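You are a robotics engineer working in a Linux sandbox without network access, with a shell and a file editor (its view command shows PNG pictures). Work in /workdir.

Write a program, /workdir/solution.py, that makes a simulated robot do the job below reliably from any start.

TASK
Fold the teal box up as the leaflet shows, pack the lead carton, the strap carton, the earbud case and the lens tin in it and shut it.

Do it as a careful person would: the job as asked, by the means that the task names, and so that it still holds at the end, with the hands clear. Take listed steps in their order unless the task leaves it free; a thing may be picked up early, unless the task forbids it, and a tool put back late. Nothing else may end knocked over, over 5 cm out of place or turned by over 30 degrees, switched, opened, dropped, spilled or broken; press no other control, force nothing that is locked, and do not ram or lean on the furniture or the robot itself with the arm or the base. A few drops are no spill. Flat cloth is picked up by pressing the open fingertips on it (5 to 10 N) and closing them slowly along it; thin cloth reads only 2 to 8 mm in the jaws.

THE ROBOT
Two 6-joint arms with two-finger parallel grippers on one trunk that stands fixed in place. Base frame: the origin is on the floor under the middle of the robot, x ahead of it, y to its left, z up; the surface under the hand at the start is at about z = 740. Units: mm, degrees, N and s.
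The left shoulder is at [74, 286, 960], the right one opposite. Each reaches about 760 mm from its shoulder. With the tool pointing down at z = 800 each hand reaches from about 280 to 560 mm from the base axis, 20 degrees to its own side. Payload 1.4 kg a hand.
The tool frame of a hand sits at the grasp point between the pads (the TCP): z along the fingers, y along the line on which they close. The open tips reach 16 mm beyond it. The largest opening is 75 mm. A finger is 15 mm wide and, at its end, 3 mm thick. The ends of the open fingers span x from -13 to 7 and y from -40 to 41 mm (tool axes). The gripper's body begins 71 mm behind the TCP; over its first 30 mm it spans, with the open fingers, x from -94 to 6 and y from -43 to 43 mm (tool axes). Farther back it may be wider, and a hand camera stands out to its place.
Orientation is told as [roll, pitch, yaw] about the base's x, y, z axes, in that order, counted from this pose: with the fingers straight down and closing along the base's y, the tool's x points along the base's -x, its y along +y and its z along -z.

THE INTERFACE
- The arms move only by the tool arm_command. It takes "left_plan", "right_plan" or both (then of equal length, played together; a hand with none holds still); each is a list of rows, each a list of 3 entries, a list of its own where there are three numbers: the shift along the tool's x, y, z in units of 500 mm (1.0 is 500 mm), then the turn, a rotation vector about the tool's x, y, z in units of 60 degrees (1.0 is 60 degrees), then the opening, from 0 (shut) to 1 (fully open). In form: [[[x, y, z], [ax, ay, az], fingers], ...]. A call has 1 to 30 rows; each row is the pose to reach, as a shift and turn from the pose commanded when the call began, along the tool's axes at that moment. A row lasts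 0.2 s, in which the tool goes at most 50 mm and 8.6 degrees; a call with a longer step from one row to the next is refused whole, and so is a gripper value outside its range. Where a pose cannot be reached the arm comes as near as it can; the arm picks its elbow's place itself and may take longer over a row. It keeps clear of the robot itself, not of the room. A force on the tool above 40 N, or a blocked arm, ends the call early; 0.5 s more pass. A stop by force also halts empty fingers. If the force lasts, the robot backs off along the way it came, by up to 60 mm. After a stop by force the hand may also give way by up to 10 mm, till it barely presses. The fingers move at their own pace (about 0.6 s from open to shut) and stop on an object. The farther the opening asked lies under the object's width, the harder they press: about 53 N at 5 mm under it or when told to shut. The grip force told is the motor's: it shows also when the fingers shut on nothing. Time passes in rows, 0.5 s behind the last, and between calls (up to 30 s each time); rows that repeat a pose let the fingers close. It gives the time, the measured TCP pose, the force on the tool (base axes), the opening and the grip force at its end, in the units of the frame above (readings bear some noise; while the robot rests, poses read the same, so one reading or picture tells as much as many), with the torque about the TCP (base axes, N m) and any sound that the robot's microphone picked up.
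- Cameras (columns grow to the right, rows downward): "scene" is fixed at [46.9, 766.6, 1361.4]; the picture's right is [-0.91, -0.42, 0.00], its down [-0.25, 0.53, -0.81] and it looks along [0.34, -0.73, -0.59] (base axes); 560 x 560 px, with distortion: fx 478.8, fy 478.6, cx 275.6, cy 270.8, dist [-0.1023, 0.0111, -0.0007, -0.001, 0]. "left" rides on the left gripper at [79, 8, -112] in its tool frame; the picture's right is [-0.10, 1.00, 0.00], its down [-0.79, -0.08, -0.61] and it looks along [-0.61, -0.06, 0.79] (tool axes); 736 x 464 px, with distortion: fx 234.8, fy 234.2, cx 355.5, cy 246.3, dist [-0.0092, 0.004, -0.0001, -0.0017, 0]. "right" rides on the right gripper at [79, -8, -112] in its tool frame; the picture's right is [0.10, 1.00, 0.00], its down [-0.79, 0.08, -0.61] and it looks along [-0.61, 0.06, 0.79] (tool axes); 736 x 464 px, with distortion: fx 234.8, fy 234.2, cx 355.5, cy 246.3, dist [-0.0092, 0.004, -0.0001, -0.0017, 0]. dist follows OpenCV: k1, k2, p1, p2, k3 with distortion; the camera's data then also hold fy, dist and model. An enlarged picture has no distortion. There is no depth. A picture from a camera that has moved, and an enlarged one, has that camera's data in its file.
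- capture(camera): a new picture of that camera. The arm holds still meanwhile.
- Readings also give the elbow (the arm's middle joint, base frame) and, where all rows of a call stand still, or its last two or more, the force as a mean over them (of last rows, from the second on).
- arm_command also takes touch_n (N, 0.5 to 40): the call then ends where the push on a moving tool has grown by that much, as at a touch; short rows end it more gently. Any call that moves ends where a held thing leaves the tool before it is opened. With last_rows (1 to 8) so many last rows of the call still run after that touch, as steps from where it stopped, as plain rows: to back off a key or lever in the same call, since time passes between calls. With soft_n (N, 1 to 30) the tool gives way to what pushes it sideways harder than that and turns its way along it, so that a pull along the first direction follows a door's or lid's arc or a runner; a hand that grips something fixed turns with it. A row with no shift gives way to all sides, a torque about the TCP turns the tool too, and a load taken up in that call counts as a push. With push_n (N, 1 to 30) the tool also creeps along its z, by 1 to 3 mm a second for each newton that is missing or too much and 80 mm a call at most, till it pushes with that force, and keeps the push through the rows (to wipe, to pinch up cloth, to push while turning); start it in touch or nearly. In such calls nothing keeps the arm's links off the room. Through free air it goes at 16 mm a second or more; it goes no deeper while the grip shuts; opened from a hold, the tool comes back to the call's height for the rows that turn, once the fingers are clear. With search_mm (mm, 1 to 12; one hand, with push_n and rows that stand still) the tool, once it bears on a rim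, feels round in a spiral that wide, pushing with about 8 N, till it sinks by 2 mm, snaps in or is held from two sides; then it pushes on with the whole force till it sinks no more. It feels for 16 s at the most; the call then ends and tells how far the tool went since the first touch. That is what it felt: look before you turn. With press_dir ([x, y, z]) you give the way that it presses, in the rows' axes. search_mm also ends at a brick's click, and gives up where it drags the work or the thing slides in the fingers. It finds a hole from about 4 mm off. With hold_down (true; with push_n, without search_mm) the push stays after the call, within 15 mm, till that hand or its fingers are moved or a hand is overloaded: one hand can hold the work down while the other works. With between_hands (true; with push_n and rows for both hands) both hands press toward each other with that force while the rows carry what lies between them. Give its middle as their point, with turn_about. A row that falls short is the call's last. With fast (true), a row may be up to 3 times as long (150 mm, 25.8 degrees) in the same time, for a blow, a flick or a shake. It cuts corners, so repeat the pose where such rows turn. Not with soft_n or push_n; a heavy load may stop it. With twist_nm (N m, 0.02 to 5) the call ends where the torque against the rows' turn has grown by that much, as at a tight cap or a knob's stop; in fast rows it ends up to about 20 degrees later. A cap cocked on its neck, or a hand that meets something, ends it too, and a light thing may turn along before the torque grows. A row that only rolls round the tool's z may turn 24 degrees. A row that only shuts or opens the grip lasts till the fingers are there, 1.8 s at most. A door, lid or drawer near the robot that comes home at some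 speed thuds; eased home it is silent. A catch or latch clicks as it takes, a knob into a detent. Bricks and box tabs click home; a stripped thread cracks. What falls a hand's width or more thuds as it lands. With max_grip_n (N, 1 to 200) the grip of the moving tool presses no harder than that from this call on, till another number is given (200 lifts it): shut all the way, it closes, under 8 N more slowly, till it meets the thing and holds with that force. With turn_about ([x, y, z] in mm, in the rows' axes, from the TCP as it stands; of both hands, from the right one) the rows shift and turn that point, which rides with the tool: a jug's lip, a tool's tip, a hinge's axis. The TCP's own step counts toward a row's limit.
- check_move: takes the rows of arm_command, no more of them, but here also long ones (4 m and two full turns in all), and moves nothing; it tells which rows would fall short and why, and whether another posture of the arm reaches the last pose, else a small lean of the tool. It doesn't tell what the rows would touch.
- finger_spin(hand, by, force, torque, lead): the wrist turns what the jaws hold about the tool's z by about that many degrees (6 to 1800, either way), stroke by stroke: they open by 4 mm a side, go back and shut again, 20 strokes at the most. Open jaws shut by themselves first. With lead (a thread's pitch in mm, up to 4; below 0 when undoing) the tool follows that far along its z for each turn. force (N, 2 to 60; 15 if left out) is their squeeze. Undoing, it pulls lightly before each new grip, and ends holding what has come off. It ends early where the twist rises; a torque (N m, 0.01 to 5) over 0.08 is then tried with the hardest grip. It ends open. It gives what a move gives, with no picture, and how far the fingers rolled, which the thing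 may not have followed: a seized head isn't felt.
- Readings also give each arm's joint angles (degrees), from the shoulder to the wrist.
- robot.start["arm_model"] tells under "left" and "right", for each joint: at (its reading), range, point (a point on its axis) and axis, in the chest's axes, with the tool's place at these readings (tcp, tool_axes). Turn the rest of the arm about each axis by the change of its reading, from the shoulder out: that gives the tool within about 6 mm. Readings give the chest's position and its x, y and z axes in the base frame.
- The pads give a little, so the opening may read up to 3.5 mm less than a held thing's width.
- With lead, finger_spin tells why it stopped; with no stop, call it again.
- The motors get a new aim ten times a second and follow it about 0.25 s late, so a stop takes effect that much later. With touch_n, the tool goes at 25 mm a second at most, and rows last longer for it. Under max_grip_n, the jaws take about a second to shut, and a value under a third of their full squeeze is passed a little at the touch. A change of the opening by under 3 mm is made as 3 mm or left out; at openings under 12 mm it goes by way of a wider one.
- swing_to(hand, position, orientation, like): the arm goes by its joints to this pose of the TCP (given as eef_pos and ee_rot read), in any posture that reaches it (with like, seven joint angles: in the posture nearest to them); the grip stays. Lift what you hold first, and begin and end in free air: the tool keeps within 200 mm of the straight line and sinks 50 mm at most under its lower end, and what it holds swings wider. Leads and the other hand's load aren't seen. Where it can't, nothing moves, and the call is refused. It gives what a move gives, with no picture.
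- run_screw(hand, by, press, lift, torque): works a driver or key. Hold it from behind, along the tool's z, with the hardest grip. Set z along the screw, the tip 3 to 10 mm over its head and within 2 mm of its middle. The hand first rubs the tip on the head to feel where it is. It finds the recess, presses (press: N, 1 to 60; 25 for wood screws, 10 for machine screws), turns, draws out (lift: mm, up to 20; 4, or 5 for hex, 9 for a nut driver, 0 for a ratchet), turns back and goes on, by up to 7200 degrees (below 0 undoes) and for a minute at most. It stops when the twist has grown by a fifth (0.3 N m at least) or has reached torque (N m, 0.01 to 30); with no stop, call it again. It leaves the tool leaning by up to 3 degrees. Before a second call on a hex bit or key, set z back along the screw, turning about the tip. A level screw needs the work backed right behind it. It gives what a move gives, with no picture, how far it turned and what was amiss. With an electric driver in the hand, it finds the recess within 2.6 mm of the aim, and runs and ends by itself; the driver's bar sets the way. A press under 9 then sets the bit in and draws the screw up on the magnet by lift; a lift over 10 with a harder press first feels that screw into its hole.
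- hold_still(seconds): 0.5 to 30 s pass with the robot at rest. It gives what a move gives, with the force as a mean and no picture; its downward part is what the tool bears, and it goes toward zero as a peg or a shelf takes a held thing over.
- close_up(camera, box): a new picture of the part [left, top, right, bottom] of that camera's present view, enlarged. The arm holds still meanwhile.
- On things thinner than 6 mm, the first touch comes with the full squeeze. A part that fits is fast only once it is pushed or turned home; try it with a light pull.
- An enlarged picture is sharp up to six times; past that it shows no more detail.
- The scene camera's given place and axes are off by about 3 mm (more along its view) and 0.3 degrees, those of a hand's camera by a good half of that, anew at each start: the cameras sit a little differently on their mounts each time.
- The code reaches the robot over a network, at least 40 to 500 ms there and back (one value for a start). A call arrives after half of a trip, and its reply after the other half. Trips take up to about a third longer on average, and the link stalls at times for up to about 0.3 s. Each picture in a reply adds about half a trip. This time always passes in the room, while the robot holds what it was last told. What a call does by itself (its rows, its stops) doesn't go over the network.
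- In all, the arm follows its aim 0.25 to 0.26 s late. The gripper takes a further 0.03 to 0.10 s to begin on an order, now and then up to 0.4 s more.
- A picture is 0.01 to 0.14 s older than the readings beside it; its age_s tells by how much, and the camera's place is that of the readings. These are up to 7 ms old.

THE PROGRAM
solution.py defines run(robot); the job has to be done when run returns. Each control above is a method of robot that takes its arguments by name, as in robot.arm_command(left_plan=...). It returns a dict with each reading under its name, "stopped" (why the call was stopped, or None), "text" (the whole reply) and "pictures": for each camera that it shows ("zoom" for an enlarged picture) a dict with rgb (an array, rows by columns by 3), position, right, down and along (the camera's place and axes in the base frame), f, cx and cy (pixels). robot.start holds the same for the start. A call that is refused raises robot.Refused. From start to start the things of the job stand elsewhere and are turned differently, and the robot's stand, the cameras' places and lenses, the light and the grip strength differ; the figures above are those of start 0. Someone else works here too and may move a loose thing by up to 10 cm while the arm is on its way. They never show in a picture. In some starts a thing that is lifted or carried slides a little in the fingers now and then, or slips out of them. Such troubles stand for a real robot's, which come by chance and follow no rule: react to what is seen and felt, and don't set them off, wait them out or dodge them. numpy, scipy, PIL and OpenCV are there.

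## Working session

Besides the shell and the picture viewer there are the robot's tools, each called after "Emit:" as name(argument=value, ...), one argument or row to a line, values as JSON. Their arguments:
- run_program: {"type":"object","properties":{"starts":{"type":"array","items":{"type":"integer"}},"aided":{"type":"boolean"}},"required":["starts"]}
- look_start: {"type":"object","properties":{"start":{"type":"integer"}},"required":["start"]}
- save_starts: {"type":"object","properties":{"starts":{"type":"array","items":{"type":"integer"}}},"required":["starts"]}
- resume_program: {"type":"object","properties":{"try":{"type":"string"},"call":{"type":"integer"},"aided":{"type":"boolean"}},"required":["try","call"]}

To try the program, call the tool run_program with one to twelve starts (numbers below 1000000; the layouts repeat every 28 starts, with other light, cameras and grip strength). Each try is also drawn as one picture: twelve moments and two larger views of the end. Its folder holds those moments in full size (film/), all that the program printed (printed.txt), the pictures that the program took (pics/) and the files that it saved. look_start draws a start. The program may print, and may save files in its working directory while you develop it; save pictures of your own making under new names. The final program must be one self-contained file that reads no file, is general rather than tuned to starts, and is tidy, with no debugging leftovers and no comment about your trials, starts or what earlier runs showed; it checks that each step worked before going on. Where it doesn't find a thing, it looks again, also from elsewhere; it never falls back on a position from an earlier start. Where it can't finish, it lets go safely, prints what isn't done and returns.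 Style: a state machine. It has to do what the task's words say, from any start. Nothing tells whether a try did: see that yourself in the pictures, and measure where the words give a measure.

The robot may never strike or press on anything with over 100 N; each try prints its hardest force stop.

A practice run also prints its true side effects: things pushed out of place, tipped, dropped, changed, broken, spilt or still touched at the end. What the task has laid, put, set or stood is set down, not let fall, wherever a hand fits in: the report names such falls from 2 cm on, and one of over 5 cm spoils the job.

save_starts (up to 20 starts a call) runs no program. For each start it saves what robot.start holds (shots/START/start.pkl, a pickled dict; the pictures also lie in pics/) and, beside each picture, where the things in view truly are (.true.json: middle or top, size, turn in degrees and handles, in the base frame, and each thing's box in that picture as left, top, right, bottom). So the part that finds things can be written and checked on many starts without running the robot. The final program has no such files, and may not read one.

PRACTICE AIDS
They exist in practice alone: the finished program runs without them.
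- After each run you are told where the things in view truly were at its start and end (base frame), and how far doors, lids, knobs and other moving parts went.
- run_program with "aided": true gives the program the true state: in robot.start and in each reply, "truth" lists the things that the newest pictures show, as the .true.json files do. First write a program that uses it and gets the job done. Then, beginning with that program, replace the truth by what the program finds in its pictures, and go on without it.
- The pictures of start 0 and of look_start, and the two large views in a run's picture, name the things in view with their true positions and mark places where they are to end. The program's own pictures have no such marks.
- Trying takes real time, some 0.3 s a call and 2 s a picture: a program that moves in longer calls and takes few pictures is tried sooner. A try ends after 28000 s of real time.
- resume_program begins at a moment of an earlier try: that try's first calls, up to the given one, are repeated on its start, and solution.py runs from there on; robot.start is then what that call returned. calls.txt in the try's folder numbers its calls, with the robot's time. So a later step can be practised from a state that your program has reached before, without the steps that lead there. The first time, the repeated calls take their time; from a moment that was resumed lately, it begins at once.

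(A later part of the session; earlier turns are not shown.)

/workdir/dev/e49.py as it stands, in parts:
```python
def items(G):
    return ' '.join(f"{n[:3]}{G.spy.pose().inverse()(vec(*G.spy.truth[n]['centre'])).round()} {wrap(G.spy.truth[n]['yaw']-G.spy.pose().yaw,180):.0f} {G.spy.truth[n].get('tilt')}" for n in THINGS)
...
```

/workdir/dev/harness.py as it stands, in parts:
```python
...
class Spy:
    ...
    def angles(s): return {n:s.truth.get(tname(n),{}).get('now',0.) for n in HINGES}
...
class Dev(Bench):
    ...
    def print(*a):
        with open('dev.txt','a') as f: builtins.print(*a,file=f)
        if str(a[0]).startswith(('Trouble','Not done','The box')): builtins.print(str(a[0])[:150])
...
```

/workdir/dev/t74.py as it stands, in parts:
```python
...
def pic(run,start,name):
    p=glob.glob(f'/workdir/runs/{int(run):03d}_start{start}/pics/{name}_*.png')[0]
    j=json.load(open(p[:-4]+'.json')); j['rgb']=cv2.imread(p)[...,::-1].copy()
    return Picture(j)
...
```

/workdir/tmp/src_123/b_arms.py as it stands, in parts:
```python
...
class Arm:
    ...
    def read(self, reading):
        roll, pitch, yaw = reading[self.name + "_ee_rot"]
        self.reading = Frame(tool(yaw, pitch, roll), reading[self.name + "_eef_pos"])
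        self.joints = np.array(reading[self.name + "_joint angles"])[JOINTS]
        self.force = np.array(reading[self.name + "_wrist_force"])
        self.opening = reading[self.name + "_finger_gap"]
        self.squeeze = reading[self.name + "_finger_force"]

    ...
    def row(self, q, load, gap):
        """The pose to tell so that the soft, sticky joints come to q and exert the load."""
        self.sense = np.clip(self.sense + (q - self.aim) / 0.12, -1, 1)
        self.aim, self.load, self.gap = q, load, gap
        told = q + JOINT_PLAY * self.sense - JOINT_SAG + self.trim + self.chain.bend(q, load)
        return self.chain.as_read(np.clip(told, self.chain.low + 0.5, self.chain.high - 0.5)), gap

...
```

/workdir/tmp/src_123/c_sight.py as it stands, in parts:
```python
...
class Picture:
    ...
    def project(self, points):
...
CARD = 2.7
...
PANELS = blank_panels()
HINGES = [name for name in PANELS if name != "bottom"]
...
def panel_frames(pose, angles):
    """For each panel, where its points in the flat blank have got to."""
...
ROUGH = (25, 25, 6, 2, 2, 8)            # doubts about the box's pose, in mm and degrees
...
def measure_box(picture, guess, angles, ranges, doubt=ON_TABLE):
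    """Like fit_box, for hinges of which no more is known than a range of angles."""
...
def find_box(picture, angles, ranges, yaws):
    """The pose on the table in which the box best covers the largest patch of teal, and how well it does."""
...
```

```bash
cd /workdir && sed -n 1,300p src/e_folds.py
```

```text
# -------------------------------------------------------------------- folds

NEAR = -U               # the box's side that faces the robot while it is folded

STANDS = 76.0           # angle from which a side wall or an ear counts as folded
WING_IN = 82.0          # the same for a wing

# Where the box stands for each step (x, y, turn), for a table's edge at each x of EDGES.
EDGES = (210, 300, 350)
STANCES = {
    "left side": ((390, 160, 30), (469, 160, 30), (507, 160, 40)),
    "right side": ((380, 160, 30), (385, 160, 30), (444, 160, 40)),
    "back ears": ((375, 130, -5), (378, 130, -5), (408, 135, -3)),
    "left front ear": ((376, 25, -15), (380, 25, -15), (400, 10, -16)),
    "right front ear": ((380, 14, -7), (380, 14, -7), (398, -20, -10)),
    "front": ((380, 14, -7), (380, 14, -7), (402, 10, -7)),
    "lid": ((420, -40, 0),) * 3,
    "left wing": ((502, -58, 13),) * 3,
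    "right wing": ((440, -30, 32),) * 3,
}
BLANK_STANCES = list(STANCES)[:6]       # in these the front wall still lies on the table
BLANK = np.concatenate(card_outlines(dict.fromkeys(HINGES, 0.0)))


def stance(bench, name):
    return Frame.on_table(*(np.interp(bench.edge, EDGES, values) for values in zip(*STANCES[name])))


def short_of_leaflet(bench, pose):
    """The pose, drawn towards the robot till the flat blank keeps off the back of the table."""
    limit = max(595, bench.edge + 355, bench.box(BLANK)[:, 0].max())
    return Frame(t=-U * max(pose(BLANK)[:, 0].max() - limit, 0)) @ pose


def set_up(bench, name):
    """Make room, and bring the box to where a step needs it, by a side wall that stands."""
    goal = stance(bench, name)

    def way(option):
        grip = side_grip(*option)
        held, off = grip.at(), grip.at(back=55)
        return [off, held, *bench.on_the_way(held, goal)[::-1], bench.on_the_way(off, goal)[-1]]

    def side_grip(wall, lean, side):
        return Grip(bench, wall, PANELS[wall].hinge + PANELS[wall].outward * 36, PANELS[wall].outward, V * side, lean)

    clear_way(bench)
    for _ in range(3):
        distance, angle = apart(bench.box, goal)
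        if distance < 13 and angle < 4:
            return
        walls = [wall for wall in ("left side", "right side") if bench.angles[wall] > STANDS - 6]
        grip = side_grip(*bench.choose(bench.left, way, product(walls, (10, 20, 0, 30), (1, -1))))
        grasp(bench, bench.left, grip)
        bench.carry(bench.left, goal)
        let_go(bench, bench.left, grip, {})
        bench.locate()
    raise Trouble("the box does not come to its place")


class Grip:
    """A hold on a panel by its two faces, given as it would be on the flat blank."""

    def __init__(self, bench, name, spot, come_from, camera_side, lean):
        self.bench, self.name = bench, name
        z = -come_from * cos(lean) - camera_side * sin(lean)
        x = camera_side * cos(lean) - come_from * sin(lean)
        self.frame = Frame(np.array([x, np.cross(z, x), z]).T, vec(*spot[:2], CARD / 2))

    def at(self, angles={}, gap=0.0, push=ZERO, back=0.0):
        """The way point for these angles of the hinges, drawn back along the fingers."""
        frame = self.bench.panel(self.name, **angles) @ self.frame
        return At(frame(-W * back), frame.R, gap, push)

    def ready(self, angles={}, back=0.0):
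        """The way point for open fingers about the panel as it stands, with the hand turned as for these angles."""
        return drawn_back(self.at(angles, 44.0)._replace(tip=self.at().tip), back)


class Flap:
    """A panel that lies on the table, with the place on its free edge where a hand takes it."""

    def __init__(self, hinges, edge, camera_side):
        self.hinges, self.name, self.camera_side = hinges, list(hinges)[-1], camera_side   # hinges: shares of a bend
        root = PANELS[list(hinges)[0]]
        self.edge, self.out, self.axis = vec(*edge[:2], 0), root.outward, root.axis
        self.length = (self.edge - root.hinge) @ self.out

    def bent(self, angle):
        return {name: angle * share for name, share in self.hinges.items()}

    def angle(self, bench):
        return sum(bench.angles[name] for name in self.hinges)

    def edge_at(self, bench, angle):
        return bench.panel(self.name, **self.bent(angle))(self.edge)

    def measure(self, bench, arm, low, high):
        others = self.angle(bench) - bench.angles[self.name]
        bench.look(arm, {self.name: (low - others, high - others)})
        bench.angles.update(self.bent(self.angle(bench)))


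def pinch_up(bench, arm, flap, steepest):
    """Raise a flap's edge: one fingertip holds the card down, the other takes the edge up."""
    length, out = flap.length, flap.out
    wide = min(OPEN, length + 23)

    def outer(roll, gap, height=0.0, force=0.0, share=1.0):
        at = finger(flap.edge + out * 7 + W * (height + 6 * sin(lean)),
                    turn(flap.axis, roll) @ leaning(flap.camera_side, lean), out, gap, -W * force)
        return at._replace(lever=at.lever * share)

    def inner(roll, force, gap=length - 8, share=1.0):
        tip = flap.edge - out * (span - 7) + W * (CARD + 6 * sin(lean) + 3 * sin(max(roll, 0)))
        at = finger(tip, turn(flap.axis, roll) @ leaning(flap.camera_side, lean), -out, span, -W * force)
        return at._replace(gap=gap, lever=at.lever * share)

    span = length + 16
    for top, lean in product(range(steepest, 19, -4), (0, 6, 12, 18, 24)):
        if arm.reaches(bench.box, [outer(-3, wide, 60), outer(-6, wide, force=9), inner(-2, 23), inner(top, 23)]):
            break
    else:
        raise Trouble(f"the {arm.name} hand cannot reach the edge of the {flap.name}")
    bench.travel(arm, outer(-3, wide, 60))
    bench.look(arm)
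    bench.move(arm, outer(-3, wide, 9))
    bench.arms.settle(arm)
    bench.bear_down(arm, outer(-3, wide, share=0), 9)
    bench.move(arm, outer(-3, length + 7, force=9, share=0), outer(-6, length + 7, force=9),
               outer(-6, span, force=9), outer(-2, span, force=9, share=0))
    force = bench.bear_down(arm, inner(-2, 0, span, 0.7), 23)
    bench.move(arm, *[inner(-2, force, share=0.7)] * 4, inner(0, force), inner(5, force), spin=2, max_grip_n=9)
    note("squeeze", top, lean, arm.opening - length, arm.squeeze, arm.force)
    span = arm.opening
    if span > length - 4:
        bench.move(arm, inner(7, force), inner(top, force), spin=2, max_grip_n=15)
        note("rolled", arm.opening - length, arm.squeeze, arm.force)
        bench.wait()
        bench.move(arm, inner(top * KEPT, force), spin=4)
    bench.move(arm, At(gap=wide, push=-W * 8), At(push=ZERO), max_grip_n=200)
    bench.move(arm, At(bench.tip(arm) + out * 8 + W * 25), outer(0, wide, 70))
    bench.angles.update(flap.bent(top * KEPT))
    flap.measure(bench, arm, 0, 50)


def take(bench, arm, flap, tilt, lean):
    """Close the fingers on a raised flap while rising with it, till it lies between the pads."""
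    start = flap.angle(bench) - 1
    R = turn(flap.axis, -tilt) @ leaning(flap.camera_side, lean)
    down = turn(flap.axis, -tilt) @ -W
    bite = min((flap.edge_at(bench, start)[2] - 6 * sin(abs(lean)) * cos(tilt) - 0.5) / cos(tilt), 14)
    wide = min(OPEN, flap.length * cos(start + tilt) + 16)

    def at(angle, gap, force=np.interp(start + tilt, (15, 45), (13, 4)), shift=ZERO):
        tip = flap.edge_at(bench, angle) + down * bite + shift
        return finger(tip, R, flap.out, gap, -W * force)._replace(lever=ZERO)

    bench.travel(arm, at(start, wide, 0, flap.out * 6 + W * 60))
    bench.look(arm)
    bench.move(arm, at(start, wide, 0, flap.out * 6 + W * 12))
    bench.arms.settle(arm)
    way, angle = [at(start, wide, 2, flap.out * 6), at(start, wide - 10)], start
    for gap in np.arange(wide - 14, 12, -3.5):
        way.append(at(angle, gap))
        angle = max(start, np.degrees(np.arctan2(bite, gap) + np.arcsin(CARD / np.hypot(bite, gap))) - tilt)
    way += [at(min(angle + 5, 90 - tilt), 0.0)] * 3 + [at(90 - tilt, 0.0, 4)]
    bench.misses[flap.name] += 1
    bench.move(arm, *way, speed=4)
    if arm.opening > CARD + 2:      # the fingers have stopped on the card while it was still aslant
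        bench.move(arm, At(gap=arm.opening + 3), At(), *[At(gap=0.0)] * 4)
    note("taken", bite, arm.opening, arm.squeeze, arm.force)
    bench.check_grip(arm)
    bench.misses[flap.name] = 0
    bench.angles.update(flap.bent(90 - tilt))
    return Grip(bench, flap.name, flap.edge - flap.out * bite, flap.out, flap.camera_side, lean)


def grasp(bench, arm, grip, angles={}, back=55.0):
    """Come at a standing panel along the fingers, and close them on it."""
    bench.travel(arm, grip.ready(angles, back))
    bench.look(arm)
    close_on(bench, arm, grip, angles)


def close_on(bench, arm, grip, angles):
    bench.move(arm, grip.ready(angles, 42), grip.ready(angles))
    bench.arms.settle(arm)
    bench.move(arm, *[grip.ready(angles)._replace(gap=0.0)] * 3, grip.at(angles), speed=8)
    bench.check_grip(arm)


def let_go(bench, arm, grip, angles, back=55.0, gap=30.0):
    """Follow the card as it springs back to these angles, open, and draw back."""
    bench.angles.update(angles)
    bench.move(arm, grip.at(), grip.at(gap=gap), grip.at(gap=gap), spin=5, speed=8)
    bench.move(arm, grip.at(gap=gap, back=back))


def get_hold_of(bench, arm, flap):
    """Raise a flap's edge till a finger can get under it, and higher if that has just failed."""
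    if bench.misses[flap.name] and flap.angle(bench) < 20:
        pinch_up(bench, arm, flap, 36)
    for steepest in (36, 36, 28, 32, 28, 36):
        if flap.angle(bench) < 13:
            pinch_up(bench, arm, flap, steepest)
    if flap.angle(bench) < 10:
        raise Trouble(f"the edge of the {flap.name} does not come up")


def lay_over(bench, arm, grip, flap, hand_top, goal):
    """Fold a gripped wall inwards as far as the hand turns, then on with one finger, and come back."""
    name = flap.name
    radius = (grip.frame.t - PANELS[name].hinge) @ flap.out

    def force(angle):
        down = min(24, 6.0 * angle / (radius * (max(-cos(angle), 0) + 0.25 * sin(angle))))
        return -(W + 0.22 * flap.out) * down

    def tight(angle, share):
        return grip.at({name: angle}, push=force(angle) * share)

    def loose(angle):
        back = turn(flap.axis, angle) @ -W
        return finger(grip.at({name: angle}).tip + back * CARD / 2, grip.at({name: hand_top}).R, back, 14, force(angle))

    first = bench.angles[name]
    bench.move(arm, *[tight(a, np.interp(a, (first, 110), (0.3, 1))) for a in np.linspace(first, hand_top, 6)[1:]], spin=4)
    bench.move(arm, *[loose(a) for a in np.linspace(hand_top + 4, goal, 5)], loose(goal), speed=3)
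    bench.wait()
    bench.move(arm, *[loose(a) for a in np.linspace(goal, hand_top, 4)[1:]], *[tight(hand_top, 0.7)] * 2, speed=4)
    bench.move(arm, *[tight(a, np.interp(a, (90, hand_top), (0.1, 0.7))) for a in np.linspace(hand_top, 90, 4)[1:]], spin=5)


def side_flap(name, camera_side):
    wall = PANELS[name]
    return Flap({name: 1.0}, wall.hinge + wall.outward * wall.length + camera_side * 25, camera_side)


def ears_of(side):
    return [name for name in HINGES if PANELS[name].parent == side]


def take_options(flap, tilt, lean):
    """Way points that stand for those of taking a flap."""
    R = turn(flap.axis, -tilt) @ leaning(flap.camera_side, lean)
    return [At(flap.edge - flap.out * 25, R, push=-W * 13), At(flap.edge - flap.out * 25 + W * 70, R)]


def turning(bench):
    """The poses through which the blank goes, anticlockwise, till its lid points to the left."""
    yaws = np.linspace(bench.box.yaw % 360, 348, 9)[1:] if abs(bench.box.yaw) > 60 else ()
    return [short_of_leaflet(bench, Frame.on_table(max(400, bench.edge + 150), 170, yaw)) for yaw in yaws]


def turn_round(bench):
    """Turn a blank whose lid points to the right, by the side wall that faces the robot."""
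    arm, flap, poses = bench.left, side_flap("right side", -V), turning(bench)

    def way(option):
        held = Grip(bench, flap.name, flap.edge - flap.out * 10, flap.out, -V, option[1]).at({flap.name: 98})
        return take_options(flap, *option) + [bench.on_the_way(held, pose)[-1] for pose in poses]

    clear_way(bench)
    get_hold_of(bench, arm, flap)
    grip = take(bench, arm, flap, *bench.choose(arm, way, product((15, 8, 0), (0, -8, -16, 8))))
    bench.angles[flap.name] = 98
    bench.move(arm, grip.at(push=ZERO))
    for pose in poses:
        bench.carry(arm, pose)
    let_go(bench, arm, grip, {}, gap=44.0)
    bench.angles[flap.name] *= KEPT


def fold_side(bench, name):
    """Stand a side wall up."""
    arm, flap, goal = bench.left, side_flap(name, V), stance(bench, name)

    def way(option):
        hand_top, tilt, lean = option
        grip = Grip(bench, name, flap.edge - flap.out * 10, flap.out, V, lean)
        return [bench.on_the_way(grip.at({name: hand_top}), goal)[-1], *take_options(flap, tilt, lean)]

    if name == "right side" or flap.angle(bench) > STANDS - 6:
        set_up(bench, name)
    else:
        clear_way(bench)
        edge = np.clip(bench.box(flap.edge), (max(300, bench.edge + 30), 60, 0), (370, 205, TABLE_Z))
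        bench.slide(short_of_leaflet(bench, Frame(bench.box.R, edge - bench.box.R @ flap.edge)).t)
    get_hold_of(bench, arm, flap)
    hand_top, tilt, lean = bench.choose(arm, way, product((135, 130, 125, 120), (15, 8, 0), (0, 8, 16, 24)))
    note("side", hand_top, tilt, lean)
    if flap.angle(bench) > 62:
        grip = Grip(bench, name, flap.edge - flap.out * 10, flap.out, V, lean)
        grasp(bench, arm, grip, {name: max(flap.angle(bench), 80)})
        bench.angles[name] = max(flap.angle(bench), 80)
    else:
        grip = take(bench, arm, flap, tilt, lean)
```

```bash
cd /workdir && ls runs | tail -15; cat runs/123_start100/printed.txt; cat dev/t74.py; cat dev/pics.py; cat dev/load.py
```

```text
122_start4
122_start6
122_start7
123_start100
123_start101
123_start102
123_start103
123_start104
123_start105
123_start106
123_start107
123_start96
123_start97
123_start98
123_start99
Trouble in 'turn the near front ear in': the right hand has not got the card between its pads.
Trouble in 'lock the front wall': the right hand cannot reach the place.
Trouble in 'fold the near wing': the left hand has not got the card between its pads.
Trouble in 'fold the near wing': the right hand cannot reach the place.
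Trouble in 'fold the near wing': the right hand cannot reach the place.
Trouble in 'fold the near wing': the right hand cannot reach the place.
Trouble in 'fold the near wing': the right hand cannot reach the place.
Trouble in 'fold the near wing': the right hand cannot reach the place.
Trouble in 'fold the near wing': the right hand cannot reach the place.
Trouble in 'fold the near wing': the right hand cannot reach the place.
Not done: fold the near wing, fold the far wing, fold the flap, pack the things, shut the lid.
"""python3 dev/t74.py run:start:pic ... : sightings in pictures"""
exec(open('/workdir/dev/load.py').read())
import os
def pic(run,start,name):
    p=glob.glob(f'/workdir/runs/{int(run):03d}_start{start}/pics/{name}_*.png')[0]
    j=json.load(open(p[:-4]+'.json')); j['rgb']=cv2.imread(p)[...,::-1].copy()
    return Picture(j)
if __name__=='__main__':
  ims=[]
  for a in sys.argv[1:]:
    P=pic(*a.split(':')); im=P.rgb[...,::-1].copy()
    seen=sorted(((s.likeness,name,s.pose) for name in THINGS for s in sightings(P,THINGS[name],TABLE,TABLE_REACH)),key=lambda e:-e[0])
    print(a,[f'{n[:4]} {l:.2f} {p.t[0]:.0f},{p.t[1]:.0f}' for l,n,p in seen if l>.55])
    note=lambda *a:None
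    for n,p in recognise(P,TABLE,TABLE_REACH).items():
        q=P.project(p(THINGS[n].outline+W*THINGS[n].height)); cv2.polylines(im,[np.int32(q)],True,(0,0,255),1); cv2.putText(im,n[:4],tuple(np.int32(q[0])),0,.4,(0,0,255))
    cv2.putText(im,a,(4,16),0,.55,(0,255,255),2); ims.append(cv2.resize(im,(int(im.shape[1]*520/im.shape[0]),520)))
  rows=[[]]
  for im in ims:
    if sum(i.shape[1] for i in rows[-1])+im.shape[1]>1660: rows.append([])
    rows[-1].append(im)
  rows=[np.hstack(r) for r in rows]; W_=max(r.shape[1] for r in rows)
  cv2.imwrite('/workdir/tmp/a.png',np.vstack([np.pad(r,((0,0),(0,W_-r.shape[1]),(0,0))) for r in rows]))
"""python3 dev/pics.py run start first last [step] : contact sheet of the program's own pictures"""
import sys,glob,cv2,numpy as np,os
d=f'/workdir/runs/{int(sys.argv[1]):03d}_start{sys.argv[2]}/pics/'; fs=sorted(f for f in os.listdir(d) if f.endswith('png') and not f.startswith('000'))
fs=[f for f in fs if int(sys.argv[3])<=int(f.split('_')[0])<=int(sys.argv[4])][::int(sys.argv[5]) if len(sys.argv)>5 else 1]
H=int(os.environ.get('H',390)); ims=[]
for f in fs[:12]:
    im=((cv2.imread(d+f)/255.)**.8*255).astype(np.uint8); im=cv2.resize(im,(int(im.shape[1]*H/im.shape[0]),H),interpolation=cv2.INTER_AREA); cv2.putText(im,f,(4,16),0,.55,(0,255,255),2); ims.append(im)
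rows=[[]]
for im in ims:
    if sum(i.shape[1] for i in rows[-1])+im.shape[1]>1600: rows.append([])
    rows[-1].append(im)
rows=[np.hstack(r) for r in rows]; W=max(r.shape[1] for r in rows)
cv2.imwrite('/workdir/tmp/a.png',np.vstack([np.pad(r,((0,0),(0,W-r.shape[1]),(0,0))) for r in rows])); print(len(fs))
import glob,pickle,json,sys
for f in sorted(glob.glob('/workdir/src/[a-y]_*.py')): exec(compile(open(f).read(),f,'exec'))
STATE=None
exec(compile(open('/workdir/dev/harness.py').read(),'harness','exec'))
def state(tr,n):
    d=undump(pickle.load(open(glob.glob(f'/workdir/runs/{tr:03d}_*/state_{n}.pkl')[0],'rb')))
    G=Bench.__new__(Bench); G.__dict__.update(d); return G
```

```bash
cd /workdir && sed -n 300,420p src/e_folds.py; ls runs/123_start100/pics | grep png | tr '\n' ' ' | cut -c1-2500
```

```text
        grip = take(bench, arm, flap, tilt, lean)
    if max(vec(*apart(bench.box, goal)) / (15, 5)) > 1:
        bench.carry(arm, goal)
    farthest = 155
    for last_round in (False, False, True):
        lay_over(bench, arm, grip, flap, hand_top, farthest)
        let_go(bench, arm, grip, {name: 88, **dict.fromkeys(ears_of(name), -20)})
        bench.look(arm, {name: (60, 104), **dict.fromkeys(ears_of(name), (-60, 10))})
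        if last_round or bench.angles[name] > 84.5:
            return
        farthest += min(90 - bench.angles[name], 11)
        close_on(bench, arm, grip, {})


def twist_plan(bench, arm, name, spot, come_from, goal, leans):
    """The grip with which the hand turns a standing panel farthest towards the goal, and its first and last angle."""
    angle, outward = bench.angles[name], PANELS[name].outward
    plans = []
    for spare, lean, ahead, camera_side in product((SPARE, STRETCHED), leans, (0, 15, 28), (outward, -outward)):
        grip = Grip(bench, name, spot, come_from, camera_side, lean)
        first = last = angle + np.clip(goal - angle, -ahead, ahead)
        if arm.reaches(bench.box, [grip.ready({name: first}, 50), grip.ready({name: first}), grip.at({name: first})], spare):
            for further in np.linspace(first, goal, int(abs(goal - first) / 8) + 2)[1:]:
                if not arm.reaches(bench.box, [grip.at({name: further})], spare):
                    break
                last = further
            if last == goal:
                return grip, first, last
            plans.append((grip, first, last))
    if not plans:
        raise Trouble(f"the {arm.name} hand cannot reach the {name}")
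    return min(plans, key=lambda plan: abs(goal - plan[2]))


def twist(bench, arm, grip, first, last):
    """Turn a gripped panel on its crease, let the crease set, and let the panel go."""
    name, rest = grip.name, max(last * KEPT, first)
    note(name, first, last, np.degrees(np.arcsin(grip.frame.R[:, 2] @ PANELS[name].outward)))
    bench.move(arm, *[grip.at({name: angle}) for angle in np.linspace(first, last, 12)], grip.at({name: last}))
    bench.wait()
    note("twisted", arm.opening, (arm.joints - arm.aim)[-1])
    bench.check_grip(arm)
    bench.move(arm, *[grip.at({name: angle}) for angle in np.linspace(last, rest, 6)])
    let_go(bench, arm, grip, {name: rest}, back=50)


def fold_ear(bench, name):
    """Turn an ear inwards; the other hand holds the box."""
    ear, end = PANELS[name], name.split()[1]
    side = PANELS[ear.parent]
    arm, holder, held = (bench.right, bench.left, V * 200) if end == "front" else (bench.left, bench.right, vec(15, -160, 0))
    leans = (0, 10, -10, 20) if ear.parent == "left side" else (10, 16, 0, 22)     # keeps the finger's back off the wall
    set_up(bench, name if end == "front" else "back ears")
    bench.hold(holder, held, 12)
    for _ in range(2):
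        if bench.angles[name] < STANDS + 4:
            spot = side.hinge + side.outward * 28 + ear.outward * 113
            grip, first, last = twist_plan(bench, arm, name, spot, side.outward, 152, leans)
            grasp(bench, arm, grip, {name: first}, back=50)
            twist(bench, arm, grip, first, last)


ROLL_OVER = Flap({"top": 0.2, "inner": 0.8}, vec(0, -187.5), NEAR)


def hold_by_back(bench):
    """Have the left hand hold the box down, well away from the front wall; returns the force told."""
    if bench.angles["back"] > 15:
        return bench.press_on(bench.left, At(vec(0, 50, CARD + 2), turn(U, -15) @ leaning(NEAR, 12), 0.0), 20)
    return bench.hold(bench.left, V * 110, 20, leans=(30, 35, 25, 20))


def raise_front(bench):
    """Fold the front wall up by the edge of its roll-over."""
    arm, holder, flap = bench.right, bench.left, ROLL_OVER

    def hinges(front, slope):
        return {"front": front, **flap.bent(slope - front)}

    def way(option):
        top, lean = option
        return take_options(flap, 15, lean) + [
            Grip(bench, "inner", flap.edge - flap.out * 12, flap.out, NEAR, lean).at(hinges(90, top))]

    def at(front, slope, push, down):
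        point = grip.at(hinges(front, slope), push=V * push - W * down)
        return point._replace(lever=bench.panel("front", front=front)(PANELS["top"].hinge) - point.tip)

    set_up(bench, "front")
    get_hold_of(bench, arm, Flap(flap.hinges, flap.edge + NEAR * 22, NEAR))     # the finger's back passes between the ears
    force = hold_by_back(bench)
    top, lean = bench.choose(arm, way, product((110, 105, 100, 95), (0, 8, 16, 24)))
    note("front", top, lean)
    grip = take(bench, arm, flap, 15, lean)
    up = [at(a, np.interp(a, (0, 45), (75, top)), np.interp(a, (0, 35), (0, 6)), 4) for a in range(9, 91, 9)]
    bench.against(arm, up, holder, force, speed=4, spin=3)
    bench.wait(5)
    down = [at(a, top - (90 - a) * 0.6, np.interp(a, (53, 90), (0, 4)), 2) for a in (80, 70, 60, 53)]
    bench.against(arm, down, holder, force, speed=5, spin=4)
    let_go(bench, arm, grip, hinges(53, top - 22))
    bench.angles.update(front=43, top=8, inner=33)


# front wall, its top, inner wall, the finger's distance from the crease, the hand's tilt, its opening, its push
ROLL = ((62, 6, 40, 38, 20, 56, 1.5), (75, 8, 50, 38, 20, 56, 3), (83, 11, 62, 38, 20, 56, 3), (88, 15, 75, 38, 20, 56, 4),
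        (90, 15, 95, 38, 15, 52, 5), (90, 15, 110, 39, 8, 46, 6), (90, 18, 125, 41, 0, 40, 6))


def roll_over(bench, arm, along):
    """Push the inner wall over the ears and down, with the front wall between the open fingers."""
    def rolling(front, top, inner, radius, tilt, gap, push, off=0.0):
        frame = bench.panel("inner", front=front, top=top, inner=inner)
        return finger(frame(along + V * (-136.3 - radius) - W * (off + 1.5)), turn(U, tilt) @ leaning(NEAR, -10),
                      V, gap, frame.R[:, 2] * push)

    now = [bench.angles["front"], *ROLL_OVER.bent(ROLL_OVER.angle(bench)).values()]
    bench.travel(arm, rolling(*now, 60, 20, 56, 0, 15))
    bench.look(arm)
    bench.move(arm, rolling(*now, 38, 20, 56, 0, 12))
    bench.arms.settle(arm)
    bench.move(arm, rolling(*now, 38, 20, 56, 0), *[rolling(*np.maximum(now, stop[:3]), *stop[3:]) for stop in ROLL],
000_left.png 000_right.png 000_scene.png 005_scene.png 006_zoom.png 009_left.png 011_left.png 014_left.png 016_left.png 019_left.png 025_right.png 027_right.png 030_right.png 032_right.png 035_right.png 039_scene.png 040_zoom.png 041_scene.png 042_zoom.png 043_scene.png 044_zoom.png 045_zoom.png 050_right.png 054_right.png 071_zoom.png 075_right.png 078_right.png 094_zoom.png 098_right.png 101_right.png 117_zoom.png 122_right.png 124_right.png 130_zoom.png 133_right.png 135_right.png 142_zoom.png 145_right.png 147_right.png 153_zoom.png 157_right.png 159_right.png 165_zoom.png 168_right.png 170_right.png 176_zoom.png 181_right.png 183_right.png 190_zoom.png 193_right.png 196_right.png 210_zoom.png 214_left.png 221_scene.png 222_zoom.png 226_left.png 242_left.png 246_left.png 260_left.png 264_scene.png 265_zoom.png 268_left.png 271_zoom.png 274_left.png 284_scene.png 285_zoom.png 289_left.png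 304_left.png 308_left.png 320_left.png 323_scene.png 324_zoom.png 327_left.png 329_zoom.png 333_left.png 343_scene.png 344_zoom.png 347_right.png 354_left.png 369_scene.png 370_zoom.png 374_left.png 376_zoom.png 379_right.png 387_left.png 401_scene.png 402_zoom.png 405_left.png 407_zoom.png 410_left.png 419_scene.png 420_zoom.png 423_left.png 430_right.png 444_scene.png 445_zoom.png 448_right.png 450_zoom.png 453_left.png 463_scene.png 464_zoom.png 467_left.png 474_right.png 489_scene.png 490_zoom.png 493_right.png 495_zoom.png 498_right.png 513_right.png 517_right.png 531_right.png 535_right.png 550_right.png 553_left.png 560_right.png 575_scene.png 576_zoom.png 579_right.png 581_zoom.png 586_scene.png 587_zoom.png 590_right.png 592_zoom.png 595_left.png 605_scene.png 606_zoom.png 609_left.png 615_right.png 636_scene.png 637_zoom.png 640_right.png 642_zoom.png 645_left.png 655_scene.png 656_zoom.png 659_right.png 661_zoom.png 664_right.png 684_scene.png 685_zoom.png 688_right.png 690_zoom.png 693_right.png 713_scene.png 714_zoom.png 717_right.png 719_zoom.png 724_scene.png 725_zoom.png 728_right.png 730_zoom.png 735_scene.png 736_zoom.png 739_right.png 741_zoom.png 746_scene.png 747_zoom.png 750_right.png 752_zoom.png 757_scene.png 758_zoom.png 761_right.png 763_zoom.png 768_scene.png 769_zoom.png 772_right.png 774_zoom.png 779_scene.png 780_zoom.png 783_right.png 785_zoom.png 790_scene.png 791_zoom.png 794_right.png 
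```

```bash
cd /workdir && sed -n 420,448p runs/123_start100/calls.txt | cut -c1-200; H=464 python3 dev/pics.py 123 100 420 450
```

```text
420 1128.6 s capture
421 1131.0 s arm_command
422 1133.9 s arm_command
423 1135.0 s arm_command
424 1142.0 s arm_command
425 1143.5 s arm_command
426 1145.0 s arm_command
427 1145.4 s capture
428 1147.6 s arm_command
429 1148.9 s arm_command
430 1150.6 s arm_command
431 1157.6 s arm_command
432 1159.5 s arm_command
433 1166.4 s hold_still
434 1170.5 s arm_command
435 1172.2 s arm_command
436 1173.8 s arm_command
437 1175.3 s arm_command
438 1181.9 s arm_command
439 1184.2 s arm_command
440 1190.3 s arm_command
441 1190.7 s capture
442 1191.5 s close_up
443 1200.5 s arm_command
444 1201.6 s arm_command
445 1202.0 s capture
446 1210.3 s arm_command
447 1210.7 s close_up
448 1217.5 s arm_command
7
```

View /workdir/tmp/a.png

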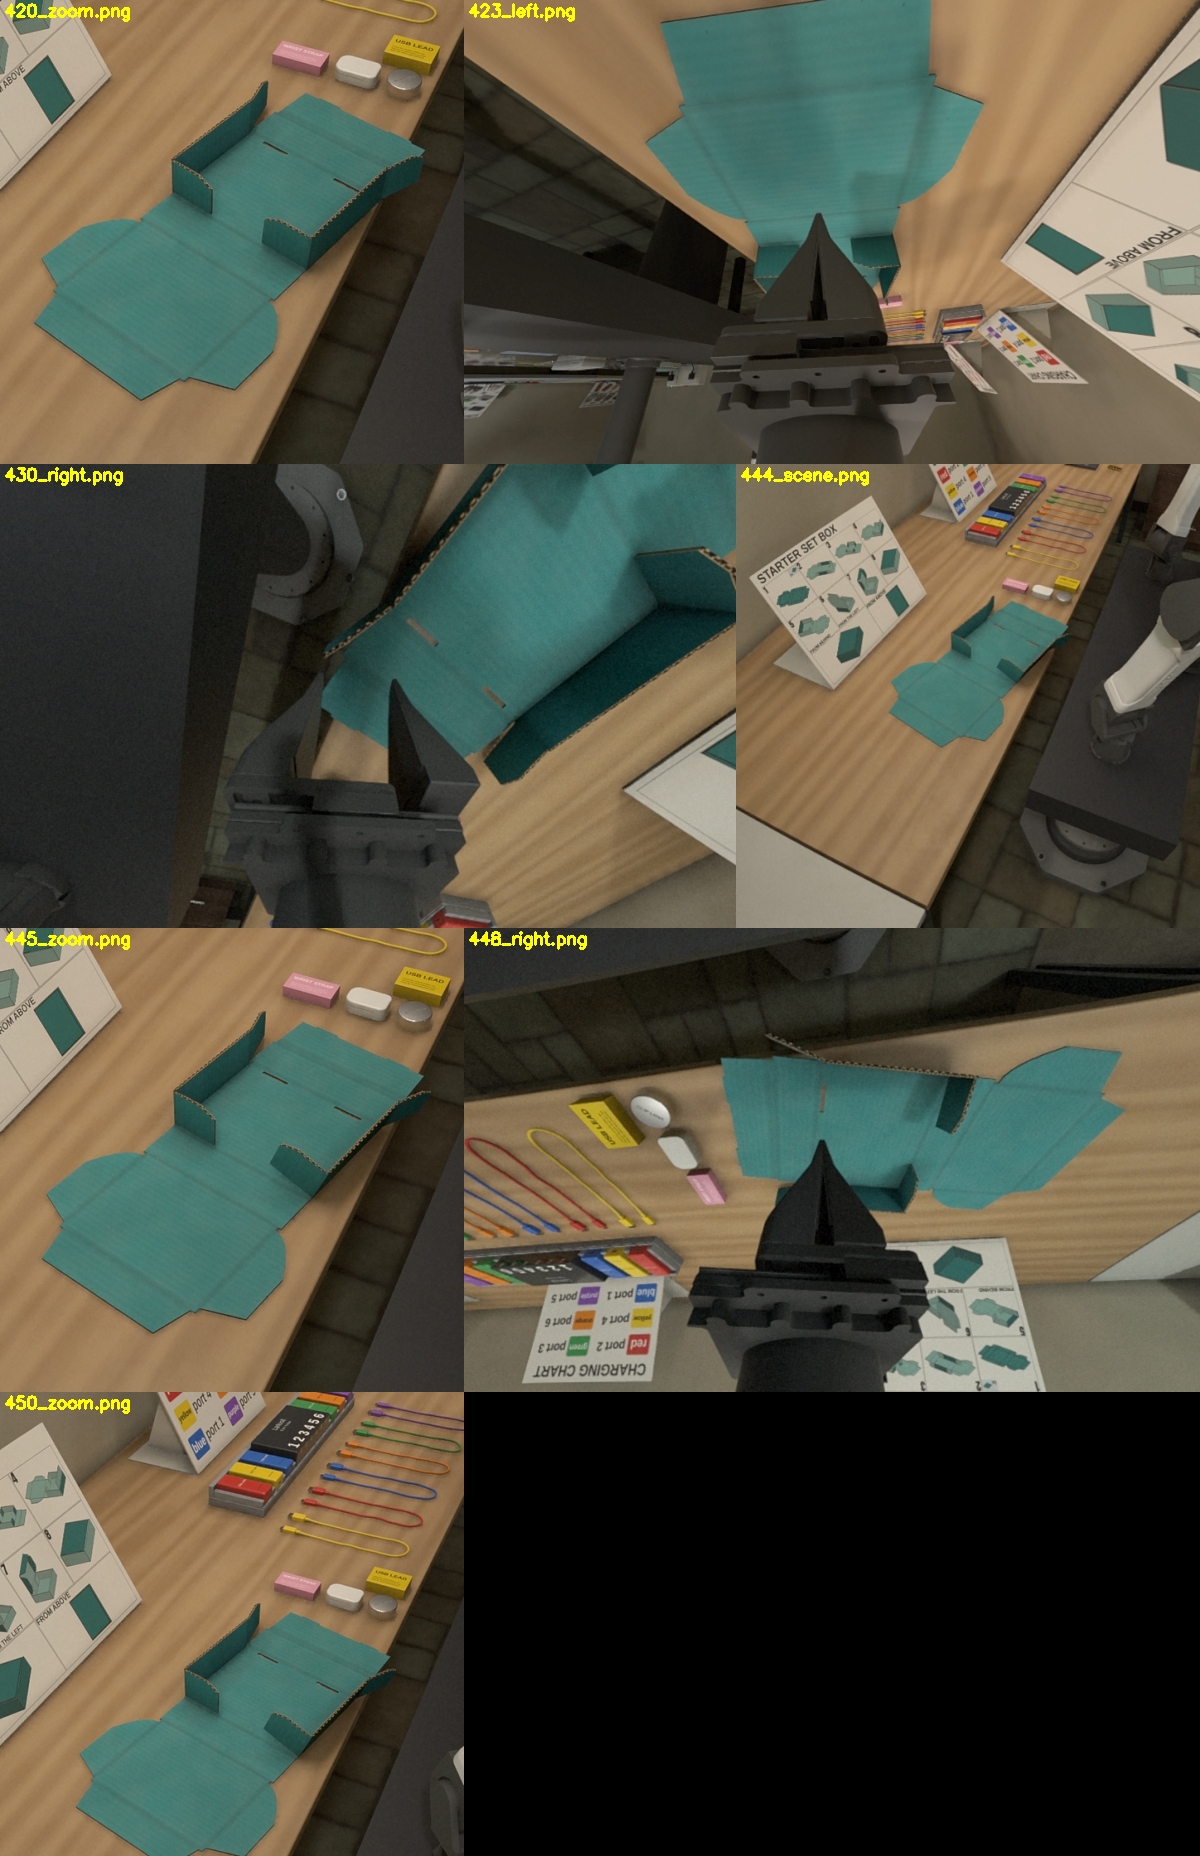

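```bash
cd /workdir && cat > dev/t75.py <<'E'
exec(open('/workdir/dev/t74.py').read().split("if __name__")[0])
import time
note=lambda *a:None
A=dict.fromkeys(HINGES,0.0); A.update({'left side':88,'right side':88,'left back ear':88,'right back ear':88,'left front ear':-20,'right front ear':-20})
def show(P,fit):
    im=P.rgb[...,::-1].copy()
    for n,f in panel_frames(fit.pose,fit.angles).items():
        cv2.polylines(im,[np.int32(P.project(f(np.insert(PANELS[n].outline,2,CARD/2,1))))],True,(0,0,255),1)
    return cv2.resize(im,(int(im.shape[1]*420/im.shape[0]),420))
ims=[]
for nm in ('420','430','445','448'):
    P=pic(123,100,nm)
    pose,m=find_box(P,A,{},(-15,-40,10)); row=[]
    for R in ({'left front ear':(-80,120)},{'left side':(45,104),'left front ear':(-80,120)}):
        t=time.time(); f=measure_box(P,pose,A,R,ROUGH)
        print(nm,round(m,2),pose.t.round(),{k:round(float(f.angles[k])) for k in ('left side','left front ear','left back ear','right side','right front ear')},f.matched,round(f.share,2),round(time.time()-t,1))
        row.append(show(P,f))
    ims.append(np.hstack(row))
W_=max(r.shape[1] for r in ims)
cv2.imwrite('/workdir/tmp/a.png',np.vstack([np.pad(r,((0,0),(0,W_-r.shape[1]),(0,0))) for r in ims]))
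E
python3 dev/t75.py; cat src/b_arms.py | sed -n 130,296p
```

```text
420 0.96 [368.  22. 740.] {'left side': 88, 'left front ear': -15, 'left back ear': 92, 'right side': 91, 'right front ear': -18} 468 0.96 2.3
420 0.96 [368.  22. 740.] {'left side': 88, 'left front ear': -15, 'left back ear': 91, 'right side': 91, 'right front ear': -18} 469 0.97 12.4
430 0.8 [333.   4. 740.] {'left side': 88, 'left front ear': -20, 'left back ear': 88, 'right side': 93, 'right front ear': -15} 100 0.69 1.4
430 0.8 [333.   4. 740.] {'left side': 84, 'left front ear': 9, 'left back ear': 88, 'right side': 93, 'right front ear': -15} 98 0.72 10.3
445 0.96 [378.  23. 740.] {'left side': 89, 'left front ear': -20, 'left back ear': 88, 'right side': 91, 'right front ear': -18} 366 0.81 2.6
445 0.96 [378.  23. 740.] {'left side': 71, 'left front ear': -17, 'left back ear': 91, 'right side': 91, 'right front ear': -18} 409 0.91 13.2
448 0.79 [363.  -8. 740.] {'left side': 87, 'left front ear': -78, 'left back ear': 86, 'right side': 90, 'right front ear': -21} 285 0.76 1.7
448 0.79 [363.  -8. 740.] {'left side': 74, 'left front ear': -20, 'left back ear': 91, 'right side': 90, 'right front ear': -21} 307 0.86 12.4
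        for at in way:
            now, load, gap = result[-1]
            if at.push is not None:
                load = self.load_for(frame, at)
            result.append((Frame(now.R if at.R is None else at.R, now.t if at.tip is None else at.tip),
                           load, gap if at.gap is None else at.gap))
        return result

    def along(self, frame, stations, counts):
        """Joint angles, loads and openings for straight lines between the stations."""
        q, steps = self.aim, []
        for (now, load, gap), (goal, new_load, new_gap), count in zip(stations, stations[1:], counts):
            for s in np.arange(1, count + 1) / count:
                tip = between(now, goal, s)
                q, miss = self.chain.inverse(self.tcp_for(frame, tip.t, tip.R), q)
                if miss > 6:
                    raise Trouble(f"the {self.name} hand cannot reach {frame(tip.t).round()}")
                steps.append((q, load + s * (new_load - load), gap + s * (new_gap - gap) if new_gap else 0.0))
        return steps

    def reaches(self, frame, way, spare=SPARE):
        """Whether all way points are in reach, clear of the stand and with some joint travel to spare."""
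        for at in way:
            goal = self.tcp_for(frame, at.tip, at.R)
            if not self.clear(goal):
                return False
            q, miss = self.chain.solve(goal, spare)
            if at.push is not None:
                goal = self.chain.forward(q + self.chain.bend(q, self.load_for(frame, at)))[0]
            if miss > 1 or not self.clear(goal):
                return False
        return True

    @staticmethod
    def clear(tcp):
        x, _, z = tcp(HULL).T
        return (x + 0.4 * np.maximum(812 - z, 0) > STAND).all()

    def across(self, frame, at):
        """The same for a swing by the joints, through free air."""
        goal = self.tcp_for(frame, at.tip, at.R)
        q, miss = self.chain.solve(goal)
        if miss > 6:
            raise Trouble(f"the {self.name} hand cannot reach {goal.t.round()}")
        return self.by_joints(q, self.gap if at.gap is None else at.gap)

    def by_joints(self, q, gap):
        count = int(np.ceil(max(np.abs(q - self.aim) / vec(4, 4, 4, 6, 6, 7)) + 1e-6))
        return [(self.aim + s * (q - self.aim), np.zeros(6), gap) for s in np.arange(1, count + 1) / count]


class Arms:
    """Sends the motions of both arms and takes their pictures."""

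    def __init__(self, robot):
        self.robot = robot
        self.left, self.right = (Arm(name, robot.start) for name in HANDS)
        self.scene_correction = WORLD
        self.clicks = 0

    def call(self, control, **arguments):
        try:
            reply = getattr(self.robot, control)(**arguments)
        except self.robot.Refused as refusal:
            raise Trouble(f"the robot refused: {refusal}") from None
        if "left_eef_pos" in reply:
            self.left.read(reply)
            self.right.read(reply)
        self.clicks += str(reply.get("heard")).count("click")
        return reply

    def move(self, frame, ways, speed=20.0, spin=6.0, **options):
        """Lead the arms of the dict through their way points, in step; speeds are per row."""
        stations = {arm: arm.stations(frame, way) for arm, way in ways.items()}
        counts = np.ones(max(map(len, ways.values())), int)
        for own in stations.values():
            for k, ((now, load, _), (goal, new_load, _)) in enumerate(zip(own, own[1:])):
                shift, swing = apart(now, goal)
                rows = max(shift / speed, swing / spin, np.linalg.norm((new_load - load)[:3]) / 5)
                counts[k] = max(counts[k], np.ceil(rows - 1e-3))
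        self.play({arm: arm.along(frame, own, counts) for arm, own in stations.items()}, **options)

    def swing(self, frame, goals):
        self.play({arm: arm.across(frame, at) for arm, at in goals.items()})

    def settle(self, arm):
        """Take out what the joints' friction has left of a move."""
        miss = arm.aim - arm.joints
        off = np.abs(miss) > vec(0.12, 0.12, 0.15, 0.35, 0.35, 0.6)
        if off.any():
            onward = off & (miss * arm.sense > 0.9 * np.abs(miss))
            arm.trim = np.where(onward, miss, 0.0)
            arm.sense = np.where(off, np.sign(miss), arm.sense)
            self.play({arm: [(arm.aim, arm.load, arm.gap)] * 2})
            arm.trim = np.zeros(6)

    def play(self, steps, **options):
        self.send({arm: [arm.row(*step) for step in own] for arm, own in self.eased(steps).items()}, options)

    def send(self, poses, options, goes=4):
        """Tell poses and openings; that card slips from between open fingers is no reason to give up."""
        rows = self.short_rows(poses)
        while rows:
            part, plans = rows[:30], {}
            for arm in poses:
                back = arm.told.inverse()
                plans[arm.name + "_plan"] = [[(back(pose.t) / 500).tolist(), (to_rotvec(back.R @ pose.R) / 60).tolist(),
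                                              float(np.clip(gap / OPEN, 0, 1))]
                                             for pose, gap in (row[arm] for row in part)]
            reply = self.call("arm_command", **plans, **options)
            why = reply["stopped"] or next((line for line in reply["text"].splitlines() if "out of reach" in line), None)
            if why:
                idle = {arm: [(arm.told, arm.gap)] for arm in (self.left, self.right) if arm not in poses and reply["stopped"]}
                for arm in (*poses, *idle):     # a stop makes both arms forget what they were told
                    arm.told, arm.astray = arm.reading, True
                slip = re.search(r"row (\d+) \((\w+) hand\): the held thing left", why)
                if not (goes and slip):
                    raise Trouble(f"a move ended early: {why}")
                hand, rest = getattr(self, slip[2]), rows[min(int(slip[1]), len(part)) - 1:]
                if min(hand.opening, rest[0][hand][1] if hand in poses else hand.gap) <= 6:
                    raise Trouble(f"the {hand.name} hand has lost what it held")
                if idle:
                    self.send(idle, {}, 0)
                return self.send({arm: [row[arm] for row in rest] for arm in poses}, options, goes - 1)
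            for arm in poses:
                arm.told = part[-1][arm][0]
            rows = rows[30:]

    def anchor(self, arm):
        """Tell the arm its pose outright, so that both agree on it after a move that ended early."""
        roll, pitch, yaw = Rotation.from_matrix(arm.told.R @ TOOL_DOWN).as_euler("xyz", degrees=True)
        arm.astray = False
        self.call("swing_to", hand=arm.name, position=arm.told.t.tolist(), orientation=[roll, pitch, yaw])

    @staticmethod
    def eased(steps):
        """The steps, divided where a stretched arm would move its joints fast under a load."""
        last, result = {arm: (arm.aim, arm.load) for arm in steps}, {arm: [] for arm in steps}
        for k in range(max(map(len, steps.values()))):
            goal = {arm: own[min(k, len(own) - 1)] for arm, own in steps.items()}
            count = 1 + int(max(np.abs(q - last[arm][0])[1:3].max() / np.interp(q[2], (60, 100), (1.0, 3.5))
                                * (np.linalg.norm(load[:3]) > 8) for arm, (q, load, _) in goal.items()))
            for arm, (q, load, gap) in goal.items():
                result[arm] += [(q + s * (last[arm][0] - q), load + s * (last[arm][1] - load), gap)
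                                for s in np.arange(count)[::-1] / count]
                last[arm] = q, load
        return result

    @staticmethod
    def short_rows(poses):
        """Rows for all arms together, none longer than the robot takes them."""
        last, rows = {arm: arm.told for arm in poses}, []
        for k in range(max(map(len, poses.values()))):
            goal = {arm: own[min(k, len(own) - 1)] for arm, own in poses.items()}
            count = int(np.max([vec(*apart(last[arm], goal[arm][0])) / (48, 8.4) for arm in poses])) + 1
            rows += [{arm: (between(last[arm], pose, s), gap) for arm, (pose, gap) in goal.items()}
                     for s in np.arange(1, count + 1) / count]
            last = {arm: pose for arm, (pose, _) in goal.items()}
        return rows

    def picture(self, camera, box=None):
        if box is None:
            picture = Picture(self.call("capture", camera=camera)["pictures"][camera])
        else:
            picture = Picture(self.call("close_up", camera=camera, box=[float(b) for b in box])["pictures"]["zoom"])
        picture.camera = (getattr(self, camera).correction() if camera in HANDS else self.scene_correction) @ picture.camera
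        return picture
```

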